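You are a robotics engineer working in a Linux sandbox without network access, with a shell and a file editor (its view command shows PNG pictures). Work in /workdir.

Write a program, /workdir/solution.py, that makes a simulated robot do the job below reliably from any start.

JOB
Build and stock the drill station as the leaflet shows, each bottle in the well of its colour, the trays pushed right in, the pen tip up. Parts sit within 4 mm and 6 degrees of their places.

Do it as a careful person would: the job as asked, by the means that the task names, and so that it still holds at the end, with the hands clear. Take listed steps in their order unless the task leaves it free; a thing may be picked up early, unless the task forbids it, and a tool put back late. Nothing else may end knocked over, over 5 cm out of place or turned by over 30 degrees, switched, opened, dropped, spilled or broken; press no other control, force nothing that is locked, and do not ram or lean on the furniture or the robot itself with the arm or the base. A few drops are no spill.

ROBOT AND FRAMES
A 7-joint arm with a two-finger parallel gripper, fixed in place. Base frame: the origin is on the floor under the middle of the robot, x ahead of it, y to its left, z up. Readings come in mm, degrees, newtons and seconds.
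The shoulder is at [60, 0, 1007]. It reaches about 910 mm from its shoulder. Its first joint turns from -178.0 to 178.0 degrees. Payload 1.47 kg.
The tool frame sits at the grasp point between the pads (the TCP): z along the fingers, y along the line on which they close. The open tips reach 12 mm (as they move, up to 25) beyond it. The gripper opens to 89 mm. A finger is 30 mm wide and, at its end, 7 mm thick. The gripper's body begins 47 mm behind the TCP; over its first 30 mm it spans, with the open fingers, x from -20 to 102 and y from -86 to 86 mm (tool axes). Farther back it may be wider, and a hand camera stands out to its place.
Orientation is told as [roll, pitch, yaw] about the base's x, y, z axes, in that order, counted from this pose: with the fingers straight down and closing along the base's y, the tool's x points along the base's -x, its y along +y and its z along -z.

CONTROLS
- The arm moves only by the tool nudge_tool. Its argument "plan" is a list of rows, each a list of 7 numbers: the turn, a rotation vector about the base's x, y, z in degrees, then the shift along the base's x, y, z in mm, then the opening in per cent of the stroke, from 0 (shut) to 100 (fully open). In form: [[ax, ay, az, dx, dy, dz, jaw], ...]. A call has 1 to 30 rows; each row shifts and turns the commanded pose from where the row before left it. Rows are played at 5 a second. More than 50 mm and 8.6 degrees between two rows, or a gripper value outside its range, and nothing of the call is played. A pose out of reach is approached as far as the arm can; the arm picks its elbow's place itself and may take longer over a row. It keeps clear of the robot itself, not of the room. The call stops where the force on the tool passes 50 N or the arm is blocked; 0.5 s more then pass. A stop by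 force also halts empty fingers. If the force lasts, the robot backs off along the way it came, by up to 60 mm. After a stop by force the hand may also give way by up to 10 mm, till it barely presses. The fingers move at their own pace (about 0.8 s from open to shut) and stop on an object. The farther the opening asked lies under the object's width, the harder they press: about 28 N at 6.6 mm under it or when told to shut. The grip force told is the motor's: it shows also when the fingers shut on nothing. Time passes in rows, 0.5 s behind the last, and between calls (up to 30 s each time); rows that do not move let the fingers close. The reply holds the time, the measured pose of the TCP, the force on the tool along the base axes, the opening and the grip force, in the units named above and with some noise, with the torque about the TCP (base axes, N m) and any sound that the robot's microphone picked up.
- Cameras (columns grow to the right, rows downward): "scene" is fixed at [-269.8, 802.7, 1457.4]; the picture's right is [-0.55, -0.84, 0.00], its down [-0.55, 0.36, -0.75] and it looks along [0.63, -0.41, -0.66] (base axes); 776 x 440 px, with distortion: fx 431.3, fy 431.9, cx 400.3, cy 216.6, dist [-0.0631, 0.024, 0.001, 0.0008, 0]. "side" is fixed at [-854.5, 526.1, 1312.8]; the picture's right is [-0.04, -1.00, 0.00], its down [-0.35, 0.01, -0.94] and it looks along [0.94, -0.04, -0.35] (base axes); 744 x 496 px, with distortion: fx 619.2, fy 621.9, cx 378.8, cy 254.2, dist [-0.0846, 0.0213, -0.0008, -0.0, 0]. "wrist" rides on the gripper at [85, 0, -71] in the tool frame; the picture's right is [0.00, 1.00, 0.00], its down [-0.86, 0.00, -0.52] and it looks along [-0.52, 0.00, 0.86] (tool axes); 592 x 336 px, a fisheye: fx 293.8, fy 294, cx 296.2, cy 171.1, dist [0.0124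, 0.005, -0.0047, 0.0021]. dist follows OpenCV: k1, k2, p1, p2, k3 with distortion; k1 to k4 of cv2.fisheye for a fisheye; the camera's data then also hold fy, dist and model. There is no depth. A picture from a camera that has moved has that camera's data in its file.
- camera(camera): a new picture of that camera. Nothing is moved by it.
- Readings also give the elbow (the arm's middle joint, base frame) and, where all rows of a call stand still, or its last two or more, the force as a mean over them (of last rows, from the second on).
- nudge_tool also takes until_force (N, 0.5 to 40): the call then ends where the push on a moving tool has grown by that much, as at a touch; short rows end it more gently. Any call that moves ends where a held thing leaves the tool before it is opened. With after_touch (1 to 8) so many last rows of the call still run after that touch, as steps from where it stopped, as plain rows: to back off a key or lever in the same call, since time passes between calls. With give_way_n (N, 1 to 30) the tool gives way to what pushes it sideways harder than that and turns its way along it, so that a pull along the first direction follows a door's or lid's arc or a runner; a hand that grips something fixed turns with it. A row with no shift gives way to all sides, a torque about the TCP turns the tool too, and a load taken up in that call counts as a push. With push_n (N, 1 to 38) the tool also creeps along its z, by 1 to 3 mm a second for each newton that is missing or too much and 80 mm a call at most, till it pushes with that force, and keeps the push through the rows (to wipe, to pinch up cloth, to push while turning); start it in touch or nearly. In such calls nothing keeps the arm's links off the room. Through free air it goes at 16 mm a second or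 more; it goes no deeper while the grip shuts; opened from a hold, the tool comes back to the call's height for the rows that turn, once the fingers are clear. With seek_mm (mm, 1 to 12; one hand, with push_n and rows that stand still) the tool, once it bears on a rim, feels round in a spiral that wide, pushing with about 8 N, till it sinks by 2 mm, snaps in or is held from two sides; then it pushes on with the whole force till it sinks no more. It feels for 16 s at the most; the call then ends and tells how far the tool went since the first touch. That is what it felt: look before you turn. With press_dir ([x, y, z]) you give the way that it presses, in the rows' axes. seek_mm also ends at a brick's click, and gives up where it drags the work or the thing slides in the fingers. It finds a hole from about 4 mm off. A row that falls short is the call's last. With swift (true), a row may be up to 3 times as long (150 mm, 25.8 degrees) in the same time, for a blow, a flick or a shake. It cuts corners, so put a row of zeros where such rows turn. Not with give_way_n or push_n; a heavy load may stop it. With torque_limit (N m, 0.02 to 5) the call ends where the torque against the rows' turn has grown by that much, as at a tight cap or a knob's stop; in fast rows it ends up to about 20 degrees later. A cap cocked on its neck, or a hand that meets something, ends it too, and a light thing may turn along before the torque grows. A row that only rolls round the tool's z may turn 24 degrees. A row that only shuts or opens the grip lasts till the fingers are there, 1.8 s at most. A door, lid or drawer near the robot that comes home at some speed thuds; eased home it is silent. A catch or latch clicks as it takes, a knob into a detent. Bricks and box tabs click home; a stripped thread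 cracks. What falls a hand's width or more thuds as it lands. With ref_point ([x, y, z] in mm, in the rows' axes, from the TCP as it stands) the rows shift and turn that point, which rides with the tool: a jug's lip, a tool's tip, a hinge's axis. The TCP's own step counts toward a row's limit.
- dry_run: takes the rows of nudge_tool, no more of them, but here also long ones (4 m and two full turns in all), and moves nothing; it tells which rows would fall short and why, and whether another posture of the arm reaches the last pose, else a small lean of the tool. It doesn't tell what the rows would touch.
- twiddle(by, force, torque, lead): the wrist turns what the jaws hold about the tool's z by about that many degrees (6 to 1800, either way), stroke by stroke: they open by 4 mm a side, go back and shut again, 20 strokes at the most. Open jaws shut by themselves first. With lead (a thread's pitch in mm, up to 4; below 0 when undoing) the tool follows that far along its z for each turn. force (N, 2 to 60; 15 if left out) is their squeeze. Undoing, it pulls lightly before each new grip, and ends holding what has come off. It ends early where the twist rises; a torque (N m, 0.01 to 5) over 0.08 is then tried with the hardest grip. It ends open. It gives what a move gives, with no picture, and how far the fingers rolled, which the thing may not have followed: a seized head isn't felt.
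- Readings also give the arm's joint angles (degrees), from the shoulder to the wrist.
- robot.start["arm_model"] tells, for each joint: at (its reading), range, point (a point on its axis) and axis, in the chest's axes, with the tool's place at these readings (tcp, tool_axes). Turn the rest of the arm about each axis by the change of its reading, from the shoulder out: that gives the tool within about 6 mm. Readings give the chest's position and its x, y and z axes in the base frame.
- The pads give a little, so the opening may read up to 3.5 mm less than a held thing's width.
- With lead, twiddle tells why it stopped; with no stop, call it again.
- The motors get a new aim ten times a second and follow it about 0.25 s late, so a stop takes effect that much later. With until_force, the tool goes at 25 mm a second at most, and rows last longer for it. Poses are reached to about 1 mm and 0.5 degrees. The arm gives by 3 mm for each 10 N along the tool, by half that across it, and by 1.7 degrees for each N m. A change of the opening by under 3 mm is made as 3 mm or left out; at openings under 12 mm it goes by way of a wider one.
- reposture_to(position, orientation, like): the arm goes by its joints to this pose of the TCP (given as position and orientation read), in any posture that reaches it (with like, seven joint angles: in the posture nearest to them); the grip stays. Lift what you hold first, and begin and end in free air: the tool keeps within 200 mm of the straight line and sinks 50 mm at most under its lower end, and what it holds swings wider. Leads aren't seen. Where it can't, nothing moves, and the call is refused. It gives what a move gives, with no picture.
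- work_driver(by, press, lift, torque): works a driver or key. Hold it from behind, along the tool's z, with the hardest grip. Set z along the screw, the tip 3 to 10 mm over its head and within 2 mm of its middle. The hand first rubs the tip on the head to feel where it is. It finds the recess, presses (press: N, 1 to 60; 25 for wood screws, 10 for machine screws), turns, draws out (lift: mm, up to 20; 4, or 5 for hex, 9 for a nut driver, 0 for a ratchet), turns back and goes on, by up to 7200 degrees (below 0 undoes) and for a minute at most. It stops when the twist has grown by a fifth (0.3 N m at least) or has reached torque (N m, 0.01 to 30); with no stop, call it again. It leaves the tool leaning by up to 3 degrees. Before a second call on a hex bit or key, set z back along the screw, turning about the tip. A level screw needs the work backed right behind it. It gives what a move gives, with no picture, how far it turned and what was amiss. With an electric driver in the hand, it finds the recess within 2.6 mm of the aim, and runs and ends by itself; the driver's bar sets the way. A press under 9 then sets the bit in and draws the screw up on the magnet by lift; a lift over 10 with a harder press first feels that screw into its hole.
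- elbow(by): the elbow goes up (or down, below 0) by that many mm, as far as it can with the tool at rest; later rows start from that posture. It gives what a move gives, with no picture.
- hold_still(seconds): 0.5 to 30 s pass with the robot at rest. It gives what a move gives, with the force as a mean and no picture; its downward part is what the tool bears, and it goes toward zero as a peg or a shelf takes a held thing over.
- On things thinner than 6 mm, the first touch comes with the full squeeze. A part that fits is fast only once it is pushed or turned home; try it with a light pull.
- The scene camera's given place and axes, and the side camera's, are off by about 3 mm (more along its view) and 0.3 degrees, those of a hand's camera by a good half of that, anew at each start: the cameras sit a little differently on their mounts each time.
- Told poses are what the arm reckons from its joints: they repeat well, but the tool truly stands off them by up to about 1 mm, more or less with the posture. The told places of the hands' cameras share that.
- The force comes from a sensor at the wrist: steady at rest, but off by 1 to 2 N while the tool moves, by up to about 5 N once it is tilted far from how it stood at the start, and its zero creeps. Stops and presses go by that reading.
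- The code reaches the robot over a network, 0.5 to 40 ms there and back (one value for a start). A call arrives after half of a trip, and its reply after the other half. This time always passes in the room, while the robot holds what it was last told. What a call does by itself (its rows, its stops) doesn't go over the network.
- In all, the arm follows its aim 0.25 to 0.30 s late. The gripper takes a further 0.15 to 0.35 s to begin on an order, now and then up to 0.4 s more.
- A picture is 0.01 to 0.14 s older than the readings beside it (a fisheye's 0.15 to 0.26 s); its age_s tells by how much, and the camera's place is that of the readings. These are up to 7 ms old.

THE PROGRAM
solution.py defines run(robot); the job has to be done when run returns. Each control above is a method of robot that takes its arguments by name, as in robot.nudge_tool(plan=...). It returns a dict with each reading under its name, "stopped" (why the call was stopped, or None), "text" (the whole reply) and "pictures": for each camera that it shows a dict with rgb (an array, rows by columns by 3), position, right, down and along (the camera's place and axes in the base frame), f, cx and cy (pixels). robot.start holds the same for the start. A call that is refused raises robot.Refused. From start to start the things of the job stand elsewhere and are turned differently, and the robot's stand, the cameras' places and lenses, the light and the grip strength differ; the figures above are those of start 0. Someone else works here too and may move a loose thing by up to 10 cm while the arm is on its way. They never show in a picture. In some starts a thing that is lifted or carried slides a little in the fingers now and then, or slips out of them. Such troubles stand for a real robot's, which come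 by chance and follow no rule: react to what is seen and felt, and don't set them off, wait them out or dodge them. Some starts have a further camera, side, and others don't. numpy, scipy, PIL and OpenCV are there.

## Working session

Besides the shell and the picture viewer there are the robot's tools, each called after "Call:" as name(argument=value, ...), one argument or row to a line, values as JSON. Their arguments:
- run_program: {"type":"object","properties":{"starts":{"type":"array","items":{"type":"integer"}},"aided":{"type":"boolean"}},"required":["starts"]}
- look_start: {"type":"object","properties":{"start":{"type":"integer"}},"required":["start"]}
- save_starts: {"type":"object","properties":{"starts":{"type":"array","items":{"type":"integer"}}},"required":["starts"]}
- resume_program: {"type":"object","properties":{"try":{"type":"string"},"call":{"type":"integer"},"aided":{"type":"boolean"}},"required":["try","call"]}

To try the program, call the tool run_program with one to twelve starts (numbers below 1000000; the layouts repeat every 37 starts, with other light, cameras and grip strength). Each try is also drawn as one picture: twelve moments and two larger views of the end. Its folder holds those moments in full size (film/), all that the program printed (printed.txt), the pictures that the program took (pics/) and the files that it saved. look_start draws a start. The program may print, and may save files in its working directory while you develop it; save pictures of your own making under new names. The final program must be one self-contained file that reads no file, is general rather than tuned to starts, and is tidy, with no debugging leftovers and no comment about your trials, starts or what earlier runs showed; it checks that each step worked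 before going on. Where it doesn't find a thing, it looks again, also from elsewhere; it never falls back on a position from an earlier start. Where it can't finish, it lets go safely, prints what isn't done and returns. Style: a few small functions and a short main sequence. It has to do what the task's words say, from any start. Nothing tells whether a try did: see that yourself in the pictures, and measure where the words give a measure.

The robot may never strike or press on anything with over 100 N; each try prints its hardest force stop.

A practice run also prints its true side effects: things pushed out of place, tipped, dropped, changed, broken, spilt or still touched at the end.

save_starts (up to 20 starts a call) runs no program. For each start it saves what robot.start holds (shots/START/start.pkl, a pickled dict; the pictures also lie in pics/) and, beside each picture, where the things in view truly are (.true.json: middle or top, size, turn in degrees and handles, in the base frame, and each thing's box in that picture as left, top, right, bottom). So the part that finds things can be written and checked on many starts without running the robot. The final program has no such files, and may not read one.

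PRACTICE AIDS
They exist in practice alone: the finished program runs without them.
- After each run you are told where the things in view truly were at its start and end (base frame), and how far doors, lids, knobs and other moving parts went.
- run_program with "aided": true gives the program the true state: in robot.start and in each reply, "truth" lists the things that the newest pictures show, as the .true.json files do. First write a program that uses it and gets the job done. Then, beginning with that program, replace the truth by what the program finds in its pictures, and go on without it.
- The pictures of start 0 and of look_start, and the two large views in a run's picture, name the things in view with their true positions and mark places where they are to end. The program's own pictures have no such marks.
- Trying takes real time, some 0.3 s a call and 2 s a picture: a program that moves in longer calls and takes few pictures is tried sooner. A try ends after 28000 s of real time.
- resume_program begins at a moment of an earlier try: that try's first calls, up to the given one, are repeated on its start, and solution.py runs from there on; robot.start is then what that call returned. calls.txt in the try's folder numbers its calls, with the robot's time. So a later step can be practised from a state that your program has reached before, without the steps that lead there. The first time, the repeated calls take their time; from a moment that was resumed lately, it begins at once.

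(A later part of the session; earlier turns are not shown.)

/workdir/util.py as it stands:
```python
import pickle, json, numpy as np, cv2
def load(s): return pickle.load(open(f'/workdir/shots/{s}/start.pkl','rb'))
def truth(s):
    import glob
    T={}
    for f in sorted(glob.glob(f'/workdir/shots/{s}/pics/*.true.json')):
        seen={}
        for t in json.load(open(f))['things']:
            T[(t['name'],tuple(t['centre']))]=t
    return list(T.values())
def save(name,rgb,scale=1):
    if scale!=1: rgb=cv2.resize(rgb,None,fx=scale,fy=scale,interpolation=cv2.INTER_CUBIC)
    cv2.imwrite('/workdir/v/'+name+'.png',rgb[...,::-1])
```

View /workdir/v/a.png

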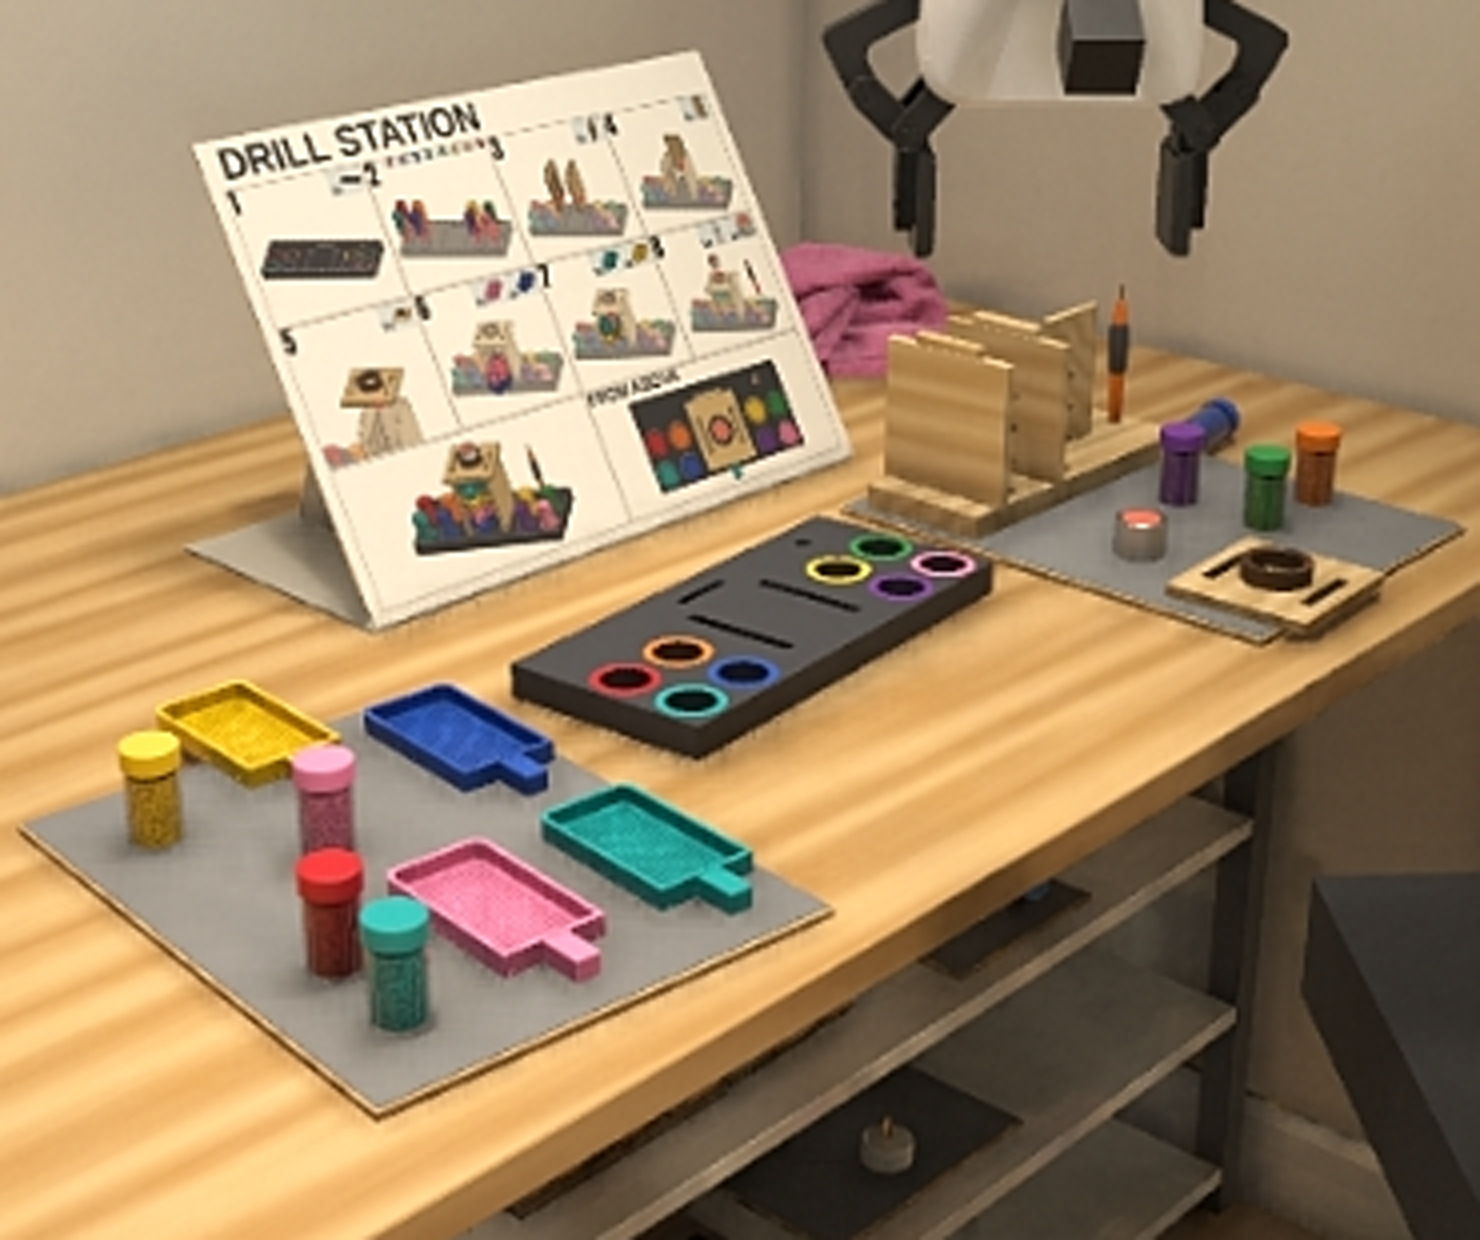

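View /workdir/v/b.png

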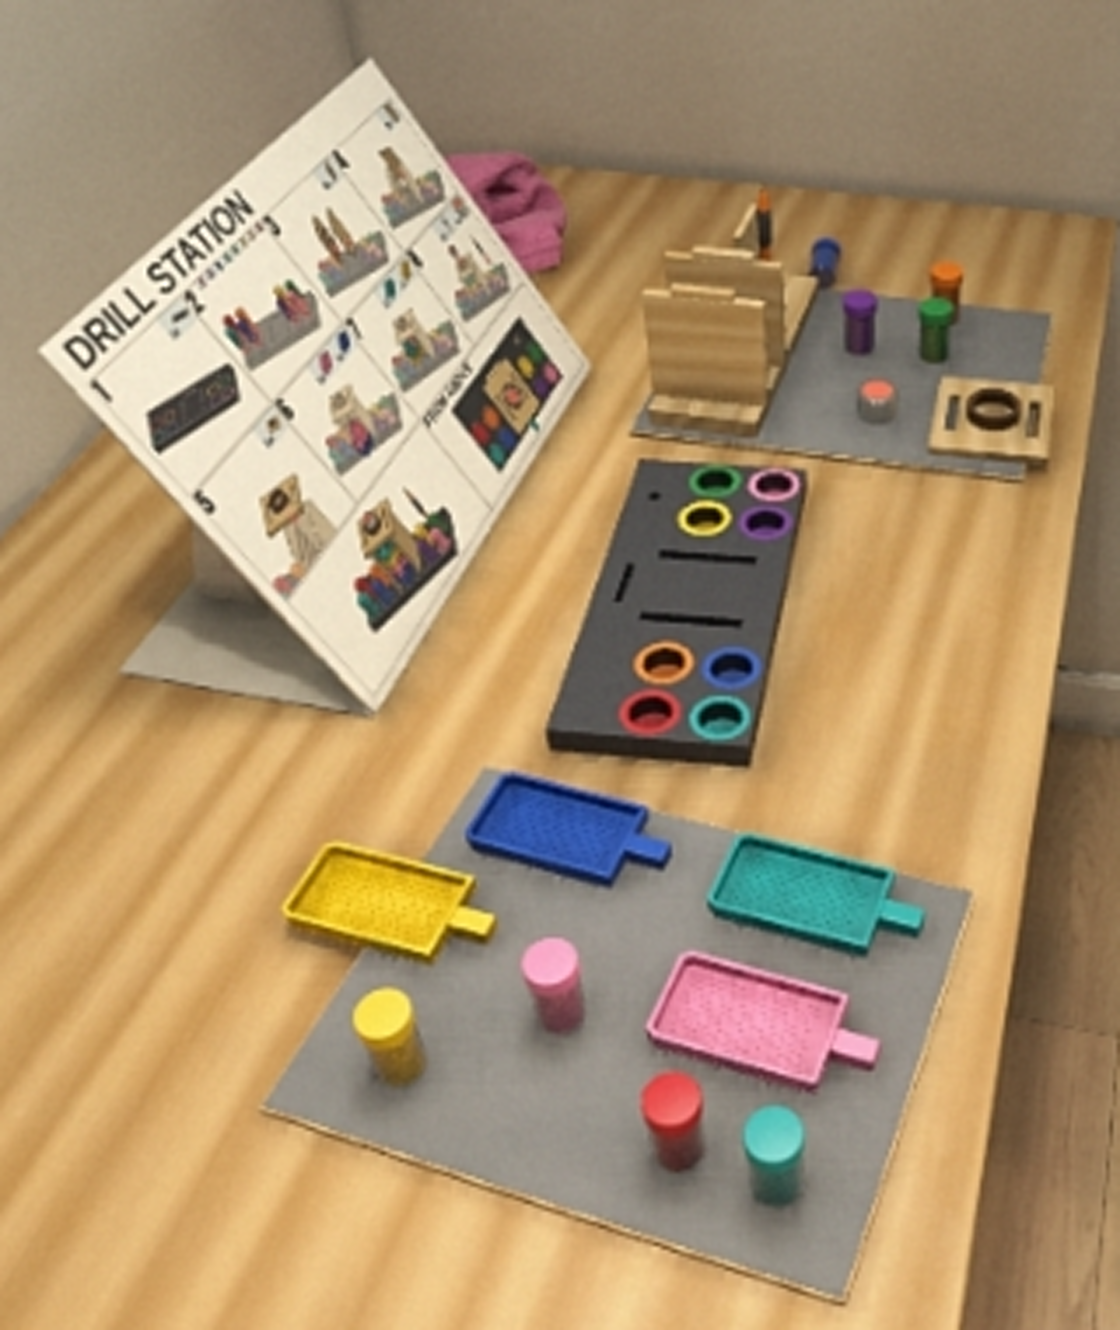

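```bash
cd /workdir; python3 -c "
from util import *
for k in range(0,37,6):
    ims=[]
    for s in range(k,k+6):
        im=load(s%37)['pictures']['scene']['rgb'].copy()
        cv2.putText(im,str(s),(10,30),0,1,(255,255,0),2); ims.append(im)
    save(f'm{k}',np.vstack([np.hstack(ims[i:i+2]) for i in (0,2,4)]))
for s in range(37):
    print(s)
    for t in truth(s): print('   ',t['name'],t['centre'],t['size'],t['yaw'],t['tilt'],t['foot_top_z'],{k:v for k,v in t.items() if k not in ('name','centre','size','yaw','tilt','foot_top_z','box')} or '')
" > all_truth.txt; head -120 all_truth.txt
```

```text
0
    station base [447.0, 462.0, 751.0] [286.0, 130.0, 22.0] -40.0 0 [740.0, 762.0] 
    railed tower side [642.0, 334.0, 806.0] [14.0, 96.0, 115.0] -45.0 0 [749.0, 864.0] 
    railed tower side [684.0, 291.0, 806.0] [14.0, 96.0, 115.0] -45.0 0 [749.0, 864.0] 
    tower back [732.0, 244.0, 801.0] [56.0, 6.0, 105.0] -45.0 0 [749.0, 854.0] 
    tower roof [503.0, 152.0, 756.0] [94.0, 100.0, 20.0] -132.0 0 [746.0, 766.0] 
    blue tower tray [301.0, 622.0, 752.0] [56.0, 120.0, 12.0] -51.0 0 [746.0, 758.0] 
    pink tower tray [125.0, 593.0, 752.0] [56.0, 120.0, 12.0] -51.0 0 [746.0, 758.0] 
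    yellow tower tray [308.0, 731.0, 752.0] [56.0, 120.0, 12.0] -50.0 0 [746.0, 758.0] 
    teal tower tray [180.0, 524.0, 752.0] [56.0, 120.0, 12.0] -51.0 0 [746.0, 758.0] 
    red drill bottle [92.0, 666.0, 771.0] [29.0, 29.0, 51.0] 132.0 0 [746.0, 797.0] 
    orange drill bottle [652.0, 91.0, 771.0] [29.0, 29.0, 51.0] -45.0 0 [746.0, 797.0] 
    yellow drill bottle [213.0, 766.0, 771.0] [29.0, 29.0, 51.0] -51.0 0 [746.0, 797.0] 
    green drill bottle [608.0, 134.0, 771.0] [29.0, 29.0, 51.0] -45.0 0 [746.0, 797.0] 
    teal drill bottle [49.0, 635.0, 771.0] [29.0, 29.0, 51.0] -51.0 0 [746.0, 797.0] 
    blue drill bottle [783.0, 134.0, 754.0] [29.0, 29.0, 51.0] 52.0 89 [736.0, 772.0] 
    purple drill bottle [654.0, 180.0, 771.0] [29.0, 29.0, 51.0] -45.0 0 [746.0, 797.0] 
1
    station base [505.0, -13.0, 751.0] [286.0, 130.0, 22.0] -91.0 0 [740.0, 762.0] 
    railed tower side [590.0, -218.0, 806.0] [14.0, 96.0, 115.0] -90.0 0 [749.0, 864.0] 
    railed tower side [590.0, -278.0, 806.0] [14.0, 96.0, 115.0] -90.0 0 [749.0, 864.0] 
    tower back [590.0, -345.0, 801.0] [56.0, 6.0, 105.0] -90.0 0 [749.0, 854.0] 
    tower roof [455.0, -243.0, 756.0] [94.0, 100.0, 20.0] -90.0 0 [746.0, 766.0] 
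    blue tower tray [602.0, 204.0, 752.0] [56.0, 120.0, 12.0] -91.0 0 [746.0, 758.0] 
    pink tower tray [449.0, 295.0, 752.0] [56.0, 120.0, 12.0] -91.0 0 [746.0, 758.0] 
    yellow tower tray [604.0, 292.0, 752.0] [56.0, 120.0, 12.0] -91.0 0 [746.0, 758.0] 
    teal tower tray [447.0, 207.0, 752.0] [56.0, 120.0, 12.0] -91.0 0 [746.0, 758.0] 
    red drill bottle [501.0, 408.0, 771.0] [29.0, 29.0, 51.0] 168.0 0 [746.0, 797.0] 
    orange drill bottle [417.0, -352.0, 771.0] [29.0, 29.0, 51.0] 81.0 0 [746.0, 797.0] 
    yellow drill bottle [642.0, 410.0, 771.0] [29.0, 29.0, 51.0] 26.0 0 [746.0, 797.0] 
    green drill bottle [375.0, -304.0, 771.0] [29.0, 29.0, 51.0] 87.0 0 [746.0, 797.0] 
    teal drill bottle [422.0, 404.0, 771.0] [29.0, 29.0, 51.0] 138.0 0 [746.0, 797.0] 
    blue drill bottle [496.0, -455.0, 754.0] [29.0, 29.0, 51.0] -173.0 89 [736.0, 772.0] 
    purple drill bottle [515.0, -330.0, 771.0] [29.0, 29.0, 51.0] -70.0 0 [746.0, 797.0] 
2
    station base [495.0, -55.0, 751.0] [286.0, 130.0, 22.0] -90.0 0 [740.0, 762.0] 
    railed tower side [536.0, -258.0, 806.0] [14.0, 96.0, 115.0] -88.0 0 [749.0, 864.0] 
    railed tower side [539.0, -318.0, 806.0] [14.0, 96.0, 115.0] -88.0 0 [749.0, 864.0] 
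    tower back [542.0, -385.0, 801.0] [56.0, 6.0, 105.0] -88.0 0 [749.0, 854.0] 
    tower roof [402.0, -289.0, 756.0] [94.0, 100.0, 20.0] -88.0 0 [746.0, 766.0] 
    blue tower tray [561.0, 164.0, 752.0] [56.0, 120.0, 12.0] 108.0 0 [746.0, 758.0] 
    pink tower tray [362.0, 245.0, 752.0] [56.0, 120.0, 12.0] -85.0 0 [746.0, 758.0] 
    yellow tower tray [517.0, 257.0, 752.0] [56.0, 120.0, 12.0] -85.0 0 [746.0, 758.0] 
    teal tower tray [305.0, 109.0, 751.0] [56.0, 120.0, 12.0] -74.0 9 [739.0, 763.0] 
    red drill bottle [412.0, 344.0, 771.0] [29.0, 29.0, 51.0] -116.0 0 [746.0, 797.0] 
    orange drill bottle [405.0, -470.0, 771.0] [29.0, 29.0, 51.0] -116.0 0 [746.0, 797.0] 
    yellow drill bottle [532.0, 339.0, 771.0] [29.0, 29.0, 51.0] -85.0 0 [746.0, 797.0] 
    green drill bottle [376.0, -382.0, 771.0] [29.0, 29.0, 51.0] -88.0 0 [746.0, 797.0] 
    teal drill bottle [351.0, 335.0, 771.0] [29.0, 29.0, 51.0] -90.0 0 [746.0, 797.0] 
    blue drill bottle [478.0, -467.0, 771.0] [29.0, 29.0, 51.0] 28.0 0 [746.0, 797.0] 
    purple drill bottle [429.0, -407.0, 771.0] [29.0, 29.0, 51.0] 26.0 0 [746.0, 797.0] 
3
    station base [436.0, 483.0, 751.0] [286.0, 130.0, 22.0] -43.0 0 [740.0, 762.0] 
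    railed tower side [607.0, 369.0, 806.0] [14.0, 96.0, 115.0] -45.0 0 [749.0, 864.0] 
    railed tower side [649.0, 327.0, 806.0] [14.0, 96.0, 115.0] -45.0 0 [749.0, 864.0] 
    tower back [697.0, 279.0, 801.0] [56.0, 6.0, 105.0] -45.0 0 [749.0, 854.0] 
    tower roof [529.0, 256.0, 756.0] [94.0, 100.0, 20.0] -45.0 0 [746.0, 766.0] 
    blue tower tray [291.0, 654.0, 752.0] [56.0, 120.0, 12.0] -45.0 0 [746.0, 758.0] 
    pink tower tray [119.0, 607.0, 752.0] [56.0, 120.0, 12.0] -45.0 0 [746.0, 758.0] 
    yellow tower tray [257.0, 766.0, 752.0] [56.0, 120.0, 12.0] -63.0 0 [746.0, 758.0] 
    teal tower tray [181.0, 544.0, 752.0] [56.0, 120.0, 12.0] -45.0 0 [746.0, 758.0] 
    red drill bottle [88.0, 689.0, 771.0] [29.0, 29.0, 51.0] -45.0 0 [746.0, 797.0] 
    orange drill bottle [665.0, 88.0, 754.0] [29.0, 29.0, 51.0] -134.0 89 [733.0, 775.0] 
    yellow drill bottle [177.0, 810.0, 771.0] [29.0, 29.0, 51.0] 108.0 0 [746.0, 797.0] 
    green drill bottle [546.0, 113.0, 771.0] [29.0, 29.0, 51.0] -89.0 0 [746.0, 797.0] 
    teal drill bottle [11.0, 648.0, 771.0] [29.0, 29.0, 51.0] 44.0 0 [746.0, 797.0] 
    blue drill bottle [756.0, 176.0, 754.0] [29.0, 29.0, 51.0] 50.0 89 [736.0, 772.0] 
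    purple drill bottle [614.0, 200.0, 771.0] [29.0, 29.0, 51.0] -117.0 0 [746.0, 797.0] 
4
    station base [452.0, 363.0, 751.0] [286.0, 130.0, 22.0] -47.0 0 [740.0, 762.0] 
    railed tower side [642.0, 263.0, 806.0] [14.0, 96.0, 115.0] -45.0 0 [749.0, 864.0] 
    railed tower side [684.0, 221.0, 806.0] [14.0, 96.0, 115.0] -45.0 0 [749.0, 864.0] 
    tower back [732.0, 173.0, 801.0] [56.0, 6.0, 105.0] -45.0 0 [749.0, 854.0] 
    tower roof [564.0, 150.0, 756.0] [94.0, 100.0, 20.0] -45.0 0 [746.0, 766.0] 
    blue tower tray [329.0, 549.0, 752.0] [56.0, 120.0, 12.0] -42.0 0 [746.0, 758.0] 
    pink tower tray [142.0, 499.0, 752.0] [56.0, 120.0, 12.0] 136.0 0 [746.0, 758.0] 
    yellow tower tray [300.0, 669.0, 752.0] [56.0, 120.0, 12.0] -135.0 0 [746.0, 758.0] 
    teal tower tray [217.0, 386.0, 752.0] [56.0, 120.0, 12.0] 68.0 0 [746.0, 758.0] 
    red drill bottle [125.0, 679.0, 754.0] [29.0, 29.0, 51.0] -125.0 89 [736.0, 772.0] 
    orange drill bottle [625.0, -35.0, 771.0] [29.0, 29.0, 51.0] -74.0 0 [746.0, 797.0] 
    yellow drill bottle [207.0, 715.0, 771.0] [29.0, 29.0, 51.0] -33.0 0 [746.0, 797.0] 
    green drill bottle [608.0, 64.0, 771.0] [29.0, 29.0, 51.0] -45.0 0 [746.0, 797.0] 
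    teal drill bottle [85.0, 541.0, 771.0] [29.0, 29.0, 51.0] -109.0 0 [746.0, 797.0] 
    blue drill bottle [735.0, 6.0, 754.0] [29.0, 29.0, 51.0] -132.0 89 [733.0, 775.0] 
    purple drill bottle [674.0, 128.0, 771.0] [29.0, 29.0, 51.0] -148.0 0 [746.0, 797.0] 
5
    station base [308.0, 447.0, 751.0] [286.0, 130.0, 22.0] -46.0 0 [740.0, 762.0] 
    railed tower side [505.0, 342.0, 806.0] [14.0, 96.0, 115.0] -45.0 0 [749.0, 864.0] 
    railed tower side [548.0, 300.0, 806.0] [14.0, 96.0, 115.0] -45.0 0 [749.0, 864.0] 
    tower back [595.0, 252.0, 801.0] [56.0, 6.0, 105.0] -45.0 0 [749.0, 854.0] 
    tower roof [357.0, 170.0, 756.0] [94.0, 100.0, 20.0] -75.0 0 [746.0, 766.0] 
    blue tower tray [185.0, 619.0, 752.0] [56.0, 120.0, 12.0] -45.0 0 [746.0, 758.0] 
    pink tower tray [13.0, 571.0, 752.0] [56.0, 120.0, 12.0] -45.0 0 [746.0, 758.0] 
    yellow tower tray [147.0, 745.0, 752.0] [56.0, 120.0, 12.0] -133.0 0 [746.0, 758.0] 
    teal tower tray [61.0, 465.0, 752.0] [56.0, 120.0, 12.0] -86.0 0 [746.0, 758.0] 
    red drill bottle [-98.0, 677.0, 754.0] [29.0, 29.0, 51.0] -134.0 89 [733.0, 775.0] 
    orange drill bottle [496.0, 36.0, 771.0] [29.0, 29.0, 51.0] 65.0 0 [746.0, 797.0] 
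    yellow drill bottle [47.0, 756.0, 771.0] [29.0, 29.0, 51.0] -62.0 0 [746.0, 797.0] 
    green drill bottle [487.0, 154.0, 771.0] [29.0, 29.0, 51.0] 22.0 0 [746.0, 797.0] 
    teal drill bottle [-62.0, 582.0, 771.0] [29.0, 29.0, 51.0] 36.0 0 [746.0, 797.0] 
    blue drill bottle [565.0, 165.0, 771.0] [29.0, 29.0, 51.0] 166.0 0 [746.0, 797.0] 
    purple drill bottle [518.0, 189.0, 771.0] [29.0, 29.0, 51.0] -45.0 0 [746.0, 797.0] 
6
    station base [507.0, 10.0, 751.0] [286.0, 130.0, 22.0] -90.0 0 [740.0, 762.0] 
    railed tower side [544.0, -205.0, 806.0] [14.0, 96.0, 115.0] -87.0 0 [749.0, 864.0] 
    railed tower side [547.0, -265.0, 806.0] [14.0, 96.0, 115.0] -87.0 0 [749.0, 864.0] 
    tower back [550.0, -331.0, 801.0] [56.0, 6.0, 105.0] -87.0 0 [749.0, 854.0] 
    tower roof [411.0, -236.0, 756.0] [94.0, 100.0, 20.0] -87.0 0 [746.0, 766.0] 
    blue tower tray [511.0, 216.0, 752.0] [56.0, 120.0, 12.0] -95.0 0 [746.0, 758.0] 
    pink tower tray [364.0, 317.0, 752.0] [56.0, 120.0, 12.0] -95.0 0 [746.0, 758.0] 
    yellow tower tray [519.0, 304.0, 752.0] [56.0, 120.0, 12.0] -95.0 0 [746.0, 758.0] 
    teal tower tray [357.0, 229.0, 752.0] [56.0, 120.0, 12.0] -95.0 0 [746.0, 758.0] 
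    red drill bottle [440.0, 409.0, 771.0] [29.0, 29.0, 51.0] -41.0 0 [746.0, 797.0] 
    orange drill bottle [370.0, -461.0, 754.0] [29.0, 29.0, 51.0] -174.0 89 [736.0, 772.0] 
    yellow drill bottle [551.0, 412.0, 771.0] [29.0, 29.0, 51.0] -5.0 0 [746.0, 797.0] 
    green drill bottle [385.0, -329.0, 771.0] [29.0, 29.0, 51.0] -87.0 0 [746.0, 797.0] 
    teal drill bottle [330.0, 380.0, 771.0] [29.0, 29.0, 51.0] -5.0 0 [746.0, 797.0] 
    blue drill bottle [452.0, -388.0, 771.0] [29.0, 29.0, 51.0] -87.0 0 [746.0, 797.0] 
    purple drill bottle [450.0, -326.0, 771.0] [29.0, 29.0, 51.0] -87.0 0 [746.0, 797.0] 
7
```

View /workdir/v/m0.png

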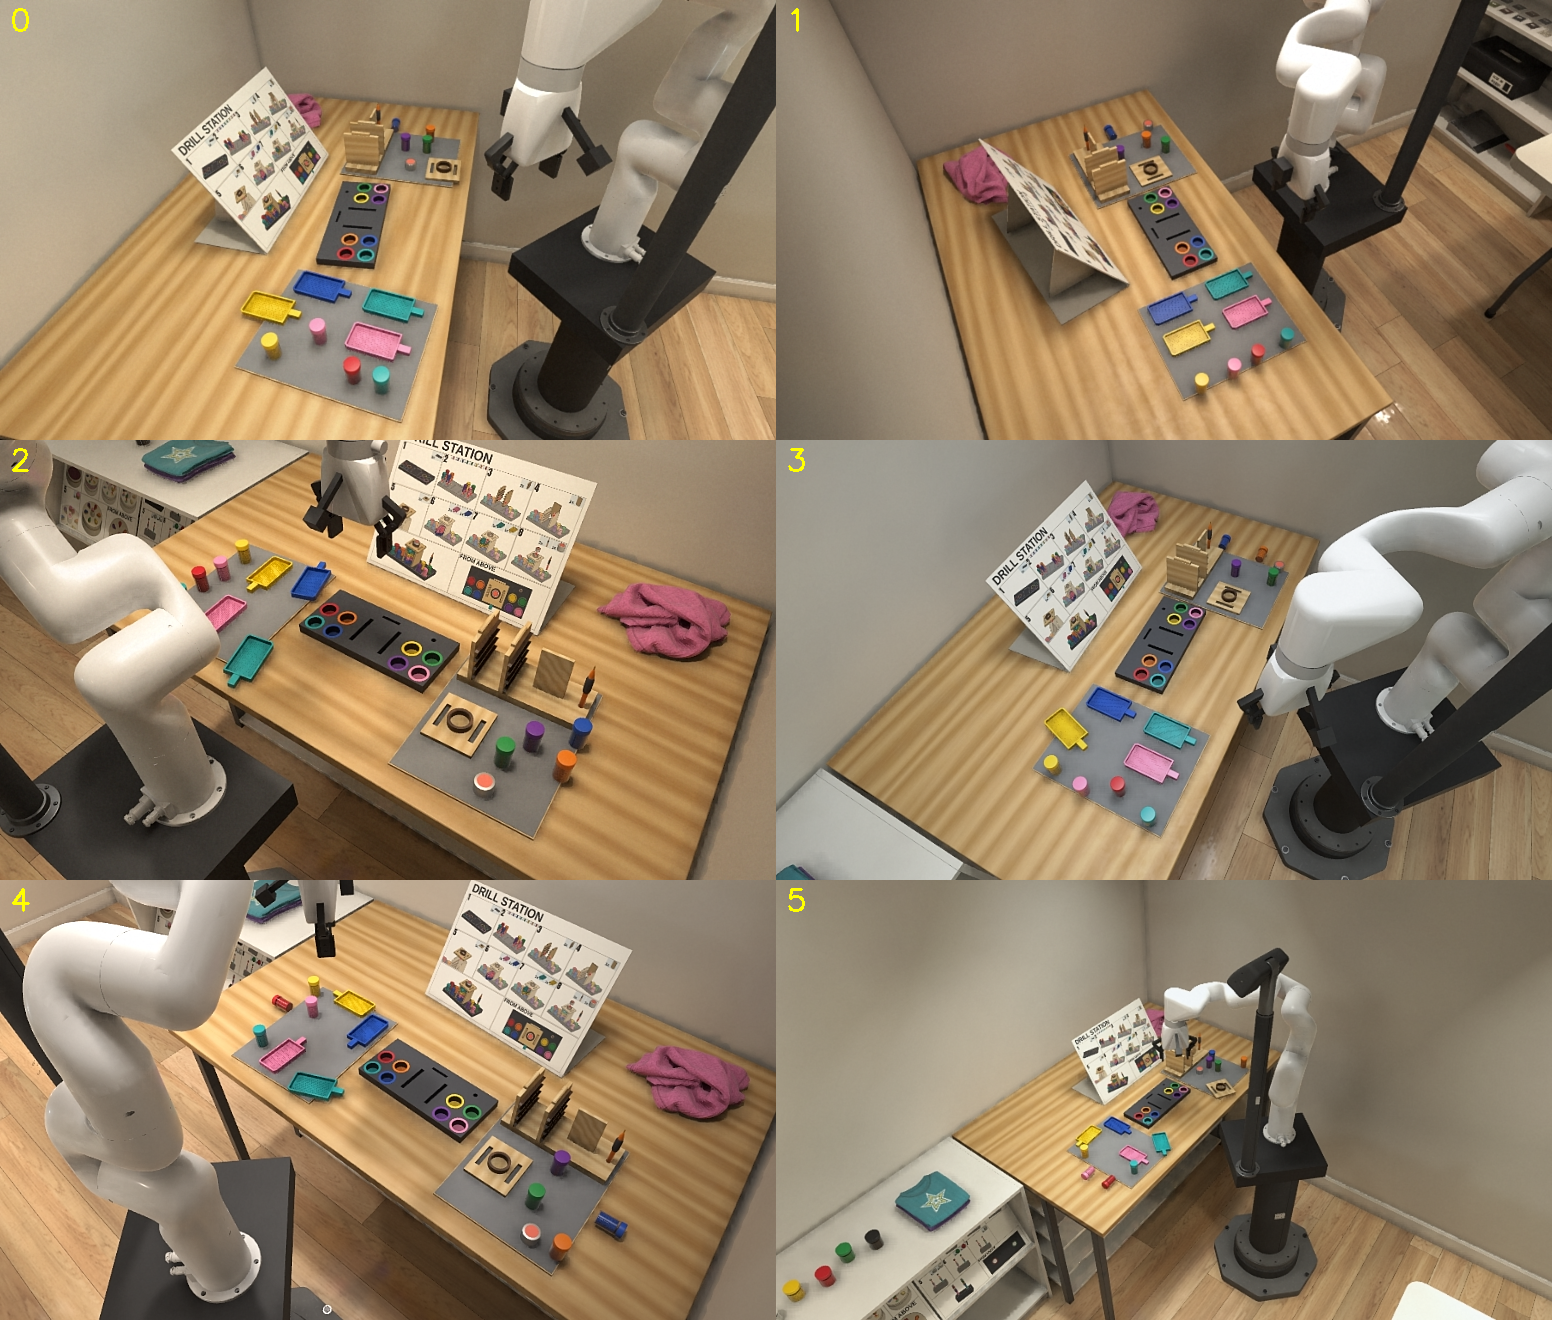

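View /workdir/v/m6.png

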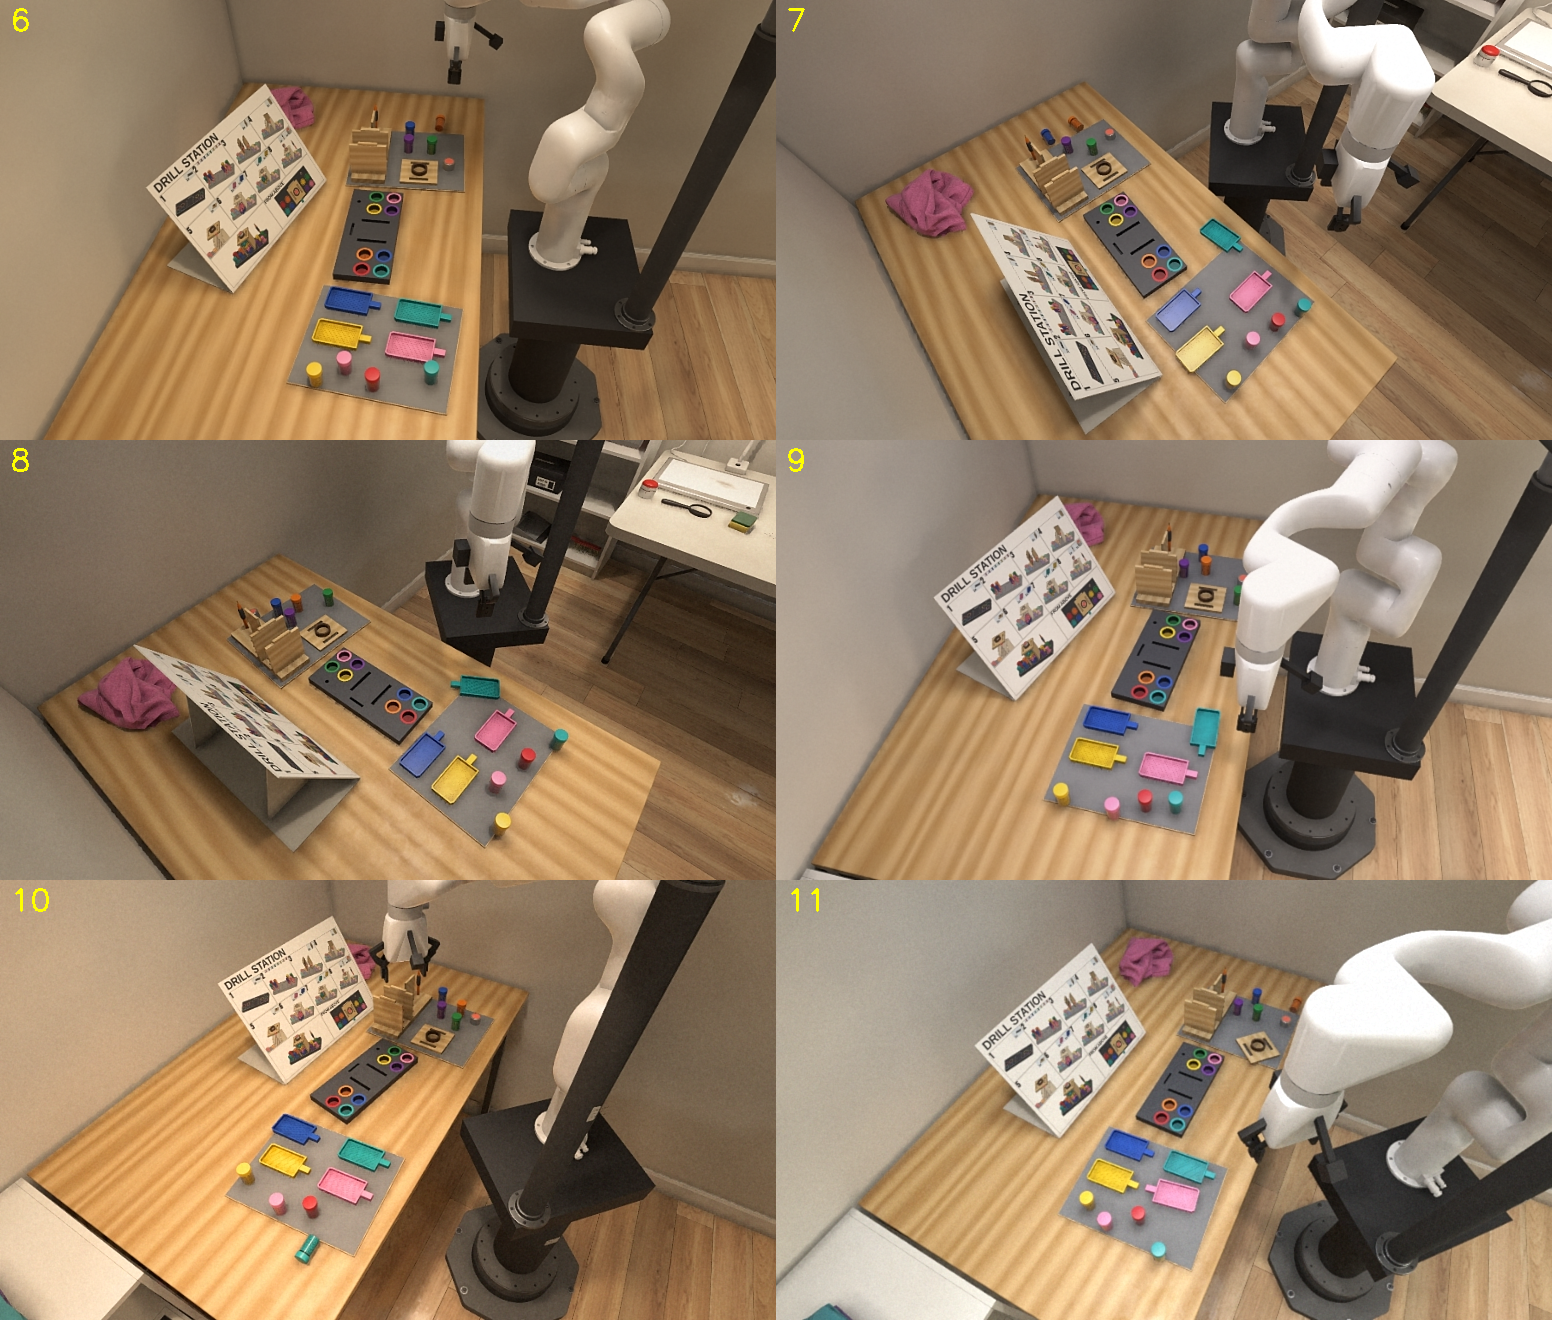

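```bash
cd /workdir; python3 -c "
from util import *
import collections
names=collections.Counter()
for s in range(37):
    T=truth(s)
    b=[t for t in T if t['name']=='station base'][0]
    a=np.radians(b['yaw']); R=np.array([[np.cos(a),np.sin(a)],[-np.sin(a),np.cos(a)]])
    rb=R@(np.array([60,0])-b['centre'][:2])
    out=[]
    for t in T:
        names[t['name']]+=1
        p=R@(np.array(t['centre'][:2])-b['centre'][:2])
        n=t['name'].split()
        if t is b: continue
        nm=(n[0][:3]+n[-1][0].upper()) if len(n)==3 else n[-1]
        out.append(f\"{nm}({p[0]:.0f},{p[1]:.0f}\"+(f\",{(t['yaw']-b['yaw']+180)%360-180:.0f}\" if 'bottle' not in t['name'] or t['tilt'] else '')+(f\" T{t['tilt']}\" if t['tilt'] else '')+(f\" z{t['centre'][2]:.0f}\" if t['centre'][2] not in (771,752,806,801,756,754) else '')+')')
    print(s,b['centre'],b['yaw'],'robot',rb.round(),' '.join(out))
print(names)
"
```

```text
0 [447.0, 462.0, 751.0] -40.0 robot [   1. -603.] raiS(232,27,-5) raiS(291,21,-5) back(358,16,-5) roof(242,-201,-92) bluT(-215,29,-11) pinT(-331,-107,-11) yelT(-279,117,-10) teaT(-244,-124,-11) redB(-403,-72) oraB(396,-152) yelB(-375,82) greB(334,-148) teaB(-416,-123) bluB(468,-35,92 T89) purB(340,-83)
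1 [505.0, -13.0, 751.0] -91.0 robot [  -5. -445.] raiS(203,89,1) raiS(263,90,1) back(330,91,1) roof(231,-46,1) bluT(-219,93,0) pinT(-307,-61,0) yelT(-307,94,0) teaT(-219,-62,0) redB(-421,-11) oraB(340,-82) yelB(-425,130) greB(293,-125) teaB(-415,-90) bluB(442,-1,-82 T89) purB(317,16)
2 [495.0, -55.0, 751.0] -90.0 robot [ -55. -435.] raiS(203,41,2) raiS(263,44,2) back(330,47,2) roof(234,-93,2) bluT(-219,66,-162) pinT(-300,-133,5) yelT(-312,22,5) teaT(-164,-190,16 T9 z751) redB(-399,-83) oraB(415,-90) yelB(-394,37) greB(327,-119) teaB(-390,-144) bluB(412,-17) purB(352,-66)
3 [436.0, 483.0, 751.0] -43.0 robot [  54. -610.] raiS(203,33,-2) raiS(262,31,-2) back(330,29,-2) roof(223,-103,-2) bluT(-223,26,-2) pinT(-316,-126,-2) yelT(-324,85,-20) teaT(-228,-129,-2) redB(-395,-87) oraB(437,-133,-91 T89) yelB(-412,63) greB(333,-196) teaB(-423,-169) bluB(443,-6,93 T89) purB(323,-86)
4 [452.0, 363.0, 751.0] -47.0 robot [  -2. -534.] raiS(203,71,2) raiS(262,73,2) back(330,75,2) roof(232,-63,2) bluT(-220,37,5) pinT(-311,-134,-177) yelT(-327,98,-88) teaT(-177,-156,115) redB(-454,-24,-78 T89) oraB(409,-145) yelB(-425,61) greB(325,-90) teaB(-380,-147) bluB(454,-37,-85 T89) purB(323,2)
5 [308.0, 447.0, 751.0] -46.0 robot [ 149. -489.] raiS(212,69,1) raiS(272,71,1) back(340,71,1) roof(233,-157,-29) bluT(-209,31,1) pinT(-294,-126,1) yelT(-326,91,-87) teaT(-185,-165,-40) redB(-447,-132,-88 T89) oraB(426,-150) yelB(-404,27) greB(335,-75) teaB(-354,-172) bluB(381,-11) purB(331,-28)
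6 [507.0, 10.0, 751.0] -90.0 robot [  10. -447.] raiS(215,37,3) raiS(275,40,3) back(341,43,3) roof(246,-96,3) bluT(-206,4,-5) pinT(-307,-143,-5) yelT(-294,12,-5) teaT(-219,-150,-5) redB(-399,-67) oraB(471,-137,-84 T89) yelB(-402,44) greB(339,-122) teaB(-370,-177) bluB(398,-55) purB(336,-57)
7 [353.0, 431.0, 751.0] -49.0 robot [ 133. -504.] raiS(216,70,4) raiS(275,74,4) back(342,78,4) roof(249,-63,4) bluT(-215,7,7) pinT(-282,-159,7) yelT(-316,23,4) teaT(-130,-193,-80 T4 z750) redB(-378,-136) oraB(466,-89,-84 T89) yelB(-412,23) greB(330,-73) teaB(-389,-205) bluB(467,9,88 T89) purB(381,-17)
8 [389.0, 382.0, 751.0] -45.0 robot [  37. -503.] raiS(218,60,-4) raiS(279,55,-4) back(345,51,-4) roof(233,-76,-4) bluT(-200,45,-3) pinT(-298,-105,-3) yelT(-288,49,-3) teaT(-195,-173,120) redB(-385,-60) oraB(357,-100) yelB(-409,93) greB(302,-173) teaB(-422,-145) bluB(390,-53) purB(327,-49)
9 [484.0, 38.0, 751.0] -97.0 robot [  89. -416.] raiS(198,81,7) raiS(257,88,7) back(324,96,7) roof(239,-50,7) bluT(-211,35,5) pinT(-285,-128,5) yelT(-298,27,5) teaT(-171,-172,-81) redB(-377,-110) oraB(339,-20) yelB(-419,52) greB(251,-136) teaB(-361,-168) bluB(387,3) purB(309,35)
10 [358.0, 416.0, 751.0] -55.0 robot [ 170. -483.] raiS(197,86,10) raiS(256,95,10) back(322,106,10) roof(244,-44,10) bluT(-235,10,13) pinT(-270,-189,15) yelT(-310,-39,15) teaT(-185,-166,15) redB(-357,-174) oraB(392,-44) yelB(-394,-6) greB(328,-67) teaB(-417,-223,103 T89) bluB(412,41) purB(347,0)
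11 [460.0, 453.0, 751.0] -45.0 robot [  37. -603.] raiS(213,45,0) raiS(273,44,0) back(340,45,0) roof(227,-136,-44) bluT(-222,34,4) pinT(-290,-109,-170) yelT(-310,27,4) teaT(-211,-121,4) redB(-371,-72) oraB(454,-188,-91 T89) yelB(-391,43) greB(342,-93) teaB(-419,-145) bluB(413,-65) purB(340,-29)
12 [465.0, 389.0, 751.0] -45.0 robot [ -11. -561.] raiS(214,36,0) raiS(274,36,0) back(342,36,0) roof(239,-99,0) bluT(-214,40,3) pinT(-294,-119,3) yelT(-303,35,3) teaT(-144,-166,13 T6 z749) redB(-447,-88,-94 T89) oraB(454,-72,101 T89) yelB(-413,75) greB(351,-135) teaB(-352,-134) bluB(452,-40,91 T89) purB(331,-64)
13 [318.0, 453.0, 751.0] -45.0 robot [ 138. -503.] raiS(216,59,-1) raiS(276,58,-1) back(343,57,-1) roof(239,-76,-1) bluT(-222,47,6) pinT(-292,-117,6) yelT(-310,37,6) teaT(-118,-149,74 T3 z749) redB(-398,-80) oraB(401,-151) yelB(-391,50) greB(298,-163) teaB(-388,-170) bluB(394,-5) purB(332,-43)
14 [493.0, 426.0, 751.0] -44.0 robot [ -16. -607.] raiS(215,42,1) raiS(275,43,1) back(342,44,1) roof(235,-131,-27) bluT(-214,52,2) pinT(-297,-106,2) yelT(-324,56,-175) teaT(-153,-154,7 T7 z750) redB(-370,-89) oraB(394,-95) yelB(-410,84) greB(333,-154) teaB(-402,-138) bluB(402,-23) purB(351,-24)
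15 [421.0, 427.0, 751.0] -45.0 robot [  47. -557.] raiS(223,40,0) raiS(282,40,0) back(349,41,0) roof(247,-95,0) bluT(-199,66,1) pinT(-286,-89,1) yelT(-288,66,1) teaT(-122,-127,79 T4 z750) redB(-402,-65) oraB(429,-134) yelB(-440,92,86 T89) greB(339,-124) teaB(-366,-124) bluB(416,-37) purB(339,-59)
16 [473.0, -7.0, 751.0] -86.0 robot [ -36. -412.] raiS(212,64,-5) raiS(272,58,-5) back(338,53,-5) roof(223,-73,-5) bluT(-208,71,-162) pinT(-309,-89,-4) yelT(-298,66,-4) teaT(-223,-125,-162) redB(-462,-77,-97 T89) oraB(433,-176,82 T89) yelB(-445,124,-96 T89) greB(326,-157) teaB(-391,-116) bluB(388,-77) purB(319,-46)
17 [395.0, 390.0, 751.0] -44.0 robot [  30. -513.] raiS(209,39,-2) raiS(270,37,-2) back(337,34,-2) roof(229,-96,-2) bluT(-212,44,-162) pinT(-310,-102,-2) yelT(-304,53,-2) teaT(-222,-105,-2) redB(-362,-21) oraB(381,-133) yelB(-383,78) greB(320,-131) teaB(-391,-132) bluB(413,-55) purB(322,-66)
18 [384.0, 371.0, 751.0] -39.0 robot [ -18. -492.] raiS(209,29,-5) raiS(269,24,-5) back(336,17,-5) roof(223,-108,-5) bluT(-219,71,-6) pinT(-323,-73,-6) yelT(-306,80,-6) teaT(-183,-154,-30 T5 z750) redB(-398,-28) oraB(399,-183) yelB(-383,111) greB(283,-199) teaB(-406,-98) bluB(411,-89) purB(317,-82)
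19 [450.0, 283.0, 751.0] -44.0 robot [ -84. -474.] raiS(201,68,-1) raiS(261,67,-1) back(328,66,-1) roof(224,-68,-1) bluT(-234,42,0) pinT(-324,-112,0) yelT(-322,42,0) teaT(-197,-125,-4 T11) redB(-430,-60) oraB(395,-161) yelB(-395,39) greB(303,-147) teaB(-404,-145) bluB(378,-35) purB(310,-46)
20 [354.0, 417.0, 751.0] -45.0 robot [  87. -503.] raiS(205,47,3) raiS(265,50,3) back(332,54,3) roof(228,-124,100) bluT(-219,24,5) pinT(-261,-170,-2) yelT(-306,16,5) teaT(-148,-148,-82 T4 z751) redB(-352,-105) oraB(429,-168) yelB(-417,-4) greB(318,-82) teaB(-371,-178) bluB(448,-16,-81 T89) purB(314,-21)
21 [428.0, 348.0, 751.0] -42.0 robot [ -41. -505.] raiS(213,31,-3) raiS(273,27,-3) back(340,24,-3) roof(231,-106,-3) bluT(-211,29,-6) pinT(-315,-114,-6) yelT(-300,72,-3) teaT(-202,-167,60) redB(-379,-79) oraB(392,-208) yelB(-447,118,87 T89) greB(322,-141) teaB(-384,-131) bluB(389,-69) purB(325,-76)
22 [437.0, 485.0, 751.0] -46.0 robot [  87. -608.] raiS(202,42,1) raiS(261,43,1) back(329,44,1) roof(229,-93,1) bluT(-239,26,8) pinT(-315,-184,-169) yelT(-326,13,8) teaT(-194,-165,28) redB(-412,-127) oraB(396,-179) yelB(-408,24) greB(348,-98) teaB(-378,-184) bluB(444,-41,-96 T89) purB(309,-18)
23 [424.0, 488.0, 751.0] -45.0 robot [  88. -602.] raiS(198,47,1) raiS(258,49,1) back(325,49,1) roof(226,-88,1) bluT(-192,15,178) pinT(-313,-153,-3) yelT(-305,1,-3) teaT(-225,-158,-3) redB(-391,-112) oraB(406,-170) yelB(-402,40) greB(284,-178) teaB(-412,-160) bluB(392,-21) purB(317,-51)
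24 [403.0, 385.0, 751.0] -49.0 robot [  66. -511.] raiS(202,47,4) raiS(262,52,4) back(329,56,4) roof(237,-85,4) bluT(-220,-5,4) pinT(-297,-165,4) yelT(-308,-11,4) teaT(-200,-176,-149) redB(-452,-117,-90 T89) oraB(454,-92,-83 T89) yelB(-368,-3) greB(317,-111) teaB(-446,-203,94 T89) bluB(388,-40) purB(326,-45)
25 [471.0, 383.0, 751.0] -40.0 robot [ -69. -558.] raiS(208,18,-5) raiS(267,13,-5) back(335,7,-5) roof(211,-198,120) bluT(-221,47,-3) pinT(-316,-104,-3) yelT(-309,51,-3) teaT(-142,-142,99 T3 z749) redB(-418,-78) oraB(404,-123) yelB(-388,77) greB(317,-170) teaB(-391,-142) bluB(447,-41,86 T89) purB(316,-92)
26 [455.0, 2.0, 751.0] -88.0 robot [ -12. -395.] raiS(223,77,-2) raiS(283,75,-2) back(350,73,-2) roof(243,-59,-2) bluT(-215,82,175) pinT(-307,-86,3) yelT(-316,69,3) teaT(-219,-81,3) redB(-415,-53) oraB(363,-98) yelB(-418,106) greB(304,-146) teaB(-386,-124) bluB(460,7,91 T89) purB(343,6)
27 [389.0, 380.0, 751.0] -55.0 robot [ 123. -487.] raiS(196,88,12) raiS(254,100,12) back(320,114,12) roof(247,-39,12) bluT(-214,-13,10) pinT(-275,-181,10) yelT(-292,-3,7) teaT(-187,-166,10) redB(-441,-126,-90 T89) oraB(405,-37) yelB(-402,4) greB(344,-49) teaB(-367,-219) bluB(421,36) purB(331,14)
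28 [415.0, 323.0, 751.0] -40.0 robot [ -64. -476.] raiS(208,51,-5) raiS(268,45,-5) back(335,40,-5) roof(221,-86,-5) bluT(-227,67,-1) pinT(-319,-86,-1) yelT(-324,64,176) teaT(-178,-143,-135 T5 z751) redB(-473,-91,-85 T89) oraB(428,-184,-78 T89) yelB(-422,63) greB(305,-105) teaB(-399,-117) bluB(393,-25) purB(316,-60)
29 [371.0, 441.0, 751.0] -49.0 robot [ 129. -524.] raiS(212,81,4) raiS(273,85,4) back(339,90,4) roof(252,-92,-86) bluT(-212,21,-1) pinT(-303,-133,-1) yelT(-300,22,-1) teaT(-179,-172,-76 T6) redB(-382,-95) oraB(472,-119,-85 T89) yelB(-414,45) greB(341,-76) teaB(-383,-164) bluB(413,-38) purB(340,19)
30 [482.0, 392.0, 751.0] -43.0 robot [ -41. -574.] raiS(207,64,-2) raiS(267,63,-2) back(333,61,-2) roof(227,-71,-2) bluT(-210,39,-3) pinT(-307,-111,-3) yelT(-298,44,-3) teaT(-152,-155,-81 T4 z750) redB(-398,-60) oraB(396,-157) yelB(-400,95) greB(260,-160) teaB(-406,-137) bluB(404,-25) purB(330,-11)
31 [460.0, 382.0, 751.0] -45.0 robot [ -13. -553.] raiS(213,45,0) raiS(272,45,0) back(340,45,0) roof(238,-91,0) bluT(-212,23,0) pinT(-301,-132,0) yelT(-300,23,0) teaT(-168,-160,176 T10 z751) redB(-454,-129,99 T89) oraB(412,-79) yelB(-406,21) greB(330,-120) teaB(-384,-176) bluB(424,-18) purB(330,-55)
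32 [495.0, 415.0, 751.0] -41.0 robot [ -56. -599.] raiS(214,31,-4) raiS(274,28,-4) back(340,23,-4) roof(230,-105,-4) bluT(-211,39,-4) pinT(-275,-135,-94) yelT(-285,38,176) teaT(-126,-176,99 T3 z749) redB(-356,-48) oraB(394,-132) yelB(-351,64) greB(261,-197) teaB(-413,-111) bluB(394,-77) purB(310,-85)
33 [409.0, 336.0, 751.0] -38.0 robot [ -68. -480.] raiS(223,32,-7) raiS(282,25,-7) back(349,18,-7) roof(232,-105,-7) bluT(-202,67,-7) pinT(-308,-77,-7) yelT(-290,77,-7) teaT(-176,-150,-116 T4 z751) redB(-373,-96) oraB(381,-153) yelB(-406,120) greB(313,-106) teaB(-426,-107) bluB(418,-91) purB(370,-48)
34 [484.0, -12.0, 751.0] -86.0 robot [ -42. -422.] raiS(207,53,-3) raiS(267,49,-3) back(334,46,-3) roof(227,-151,110) bluT(-216,49,-4) pinT(-376,-140,88) yelT(-304,55,-4) teaT(-212,-147,109) redB(-392,-57) oraB(407,-134) yelB(-422,77) greB(337,-116) teaB(-465,-71,-98 T89) bluB(390,-17) purB(319,-53)
35 [400.0, 455.0, 751.0] -46.0 robot [  91. -561.] raiS(206,39,1) raiS(267,40,1) back(333,41,1) roof(234,-95,1) bluT(-207,18,0) pinT(-294,-137,0) yelT(-318,55,32) teaT(-206,-137,0) redB(-359,-124) oraB(413,-111) yelB(-447,18,101 T89) greB(350,-133) teaB(-375,-171) bluB(387,-58) purB(331,-75)
36 [497.0, 429.0, 751.0] -46.0 robot [   5. -612.] raiS(209,54,2) raiS(268,56,2) back(336,58,2) roof(238,-80,2) bluT(-205,9,1) pinT(-290,-147,1) yelT(-312,70,17) teaT(-149,-161,-177 T8 z750) redB(-371,-111) oraB(390,-91) yelB(-403,52) greB(250,-170) teaB(-400,-165) bluB(380,-27) purB(330,-42)
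Counter({'railed tower side': 74, 'station base': 37, 'tower back': 37, 'tower roof': 37, 'blue tower tray': 37, 'pink tower tray': 37, 'yellow tower tray': 37, 'teal tower tray': 37, 'red drill bottle': 37, 'orange drill bottle': 37, 'yellow drill bottle': 37, 'green drill bottle': 37, 'teal drill bottle': 37, 'blue drill bottle': 37, 'purple drill bottle': 37})
```

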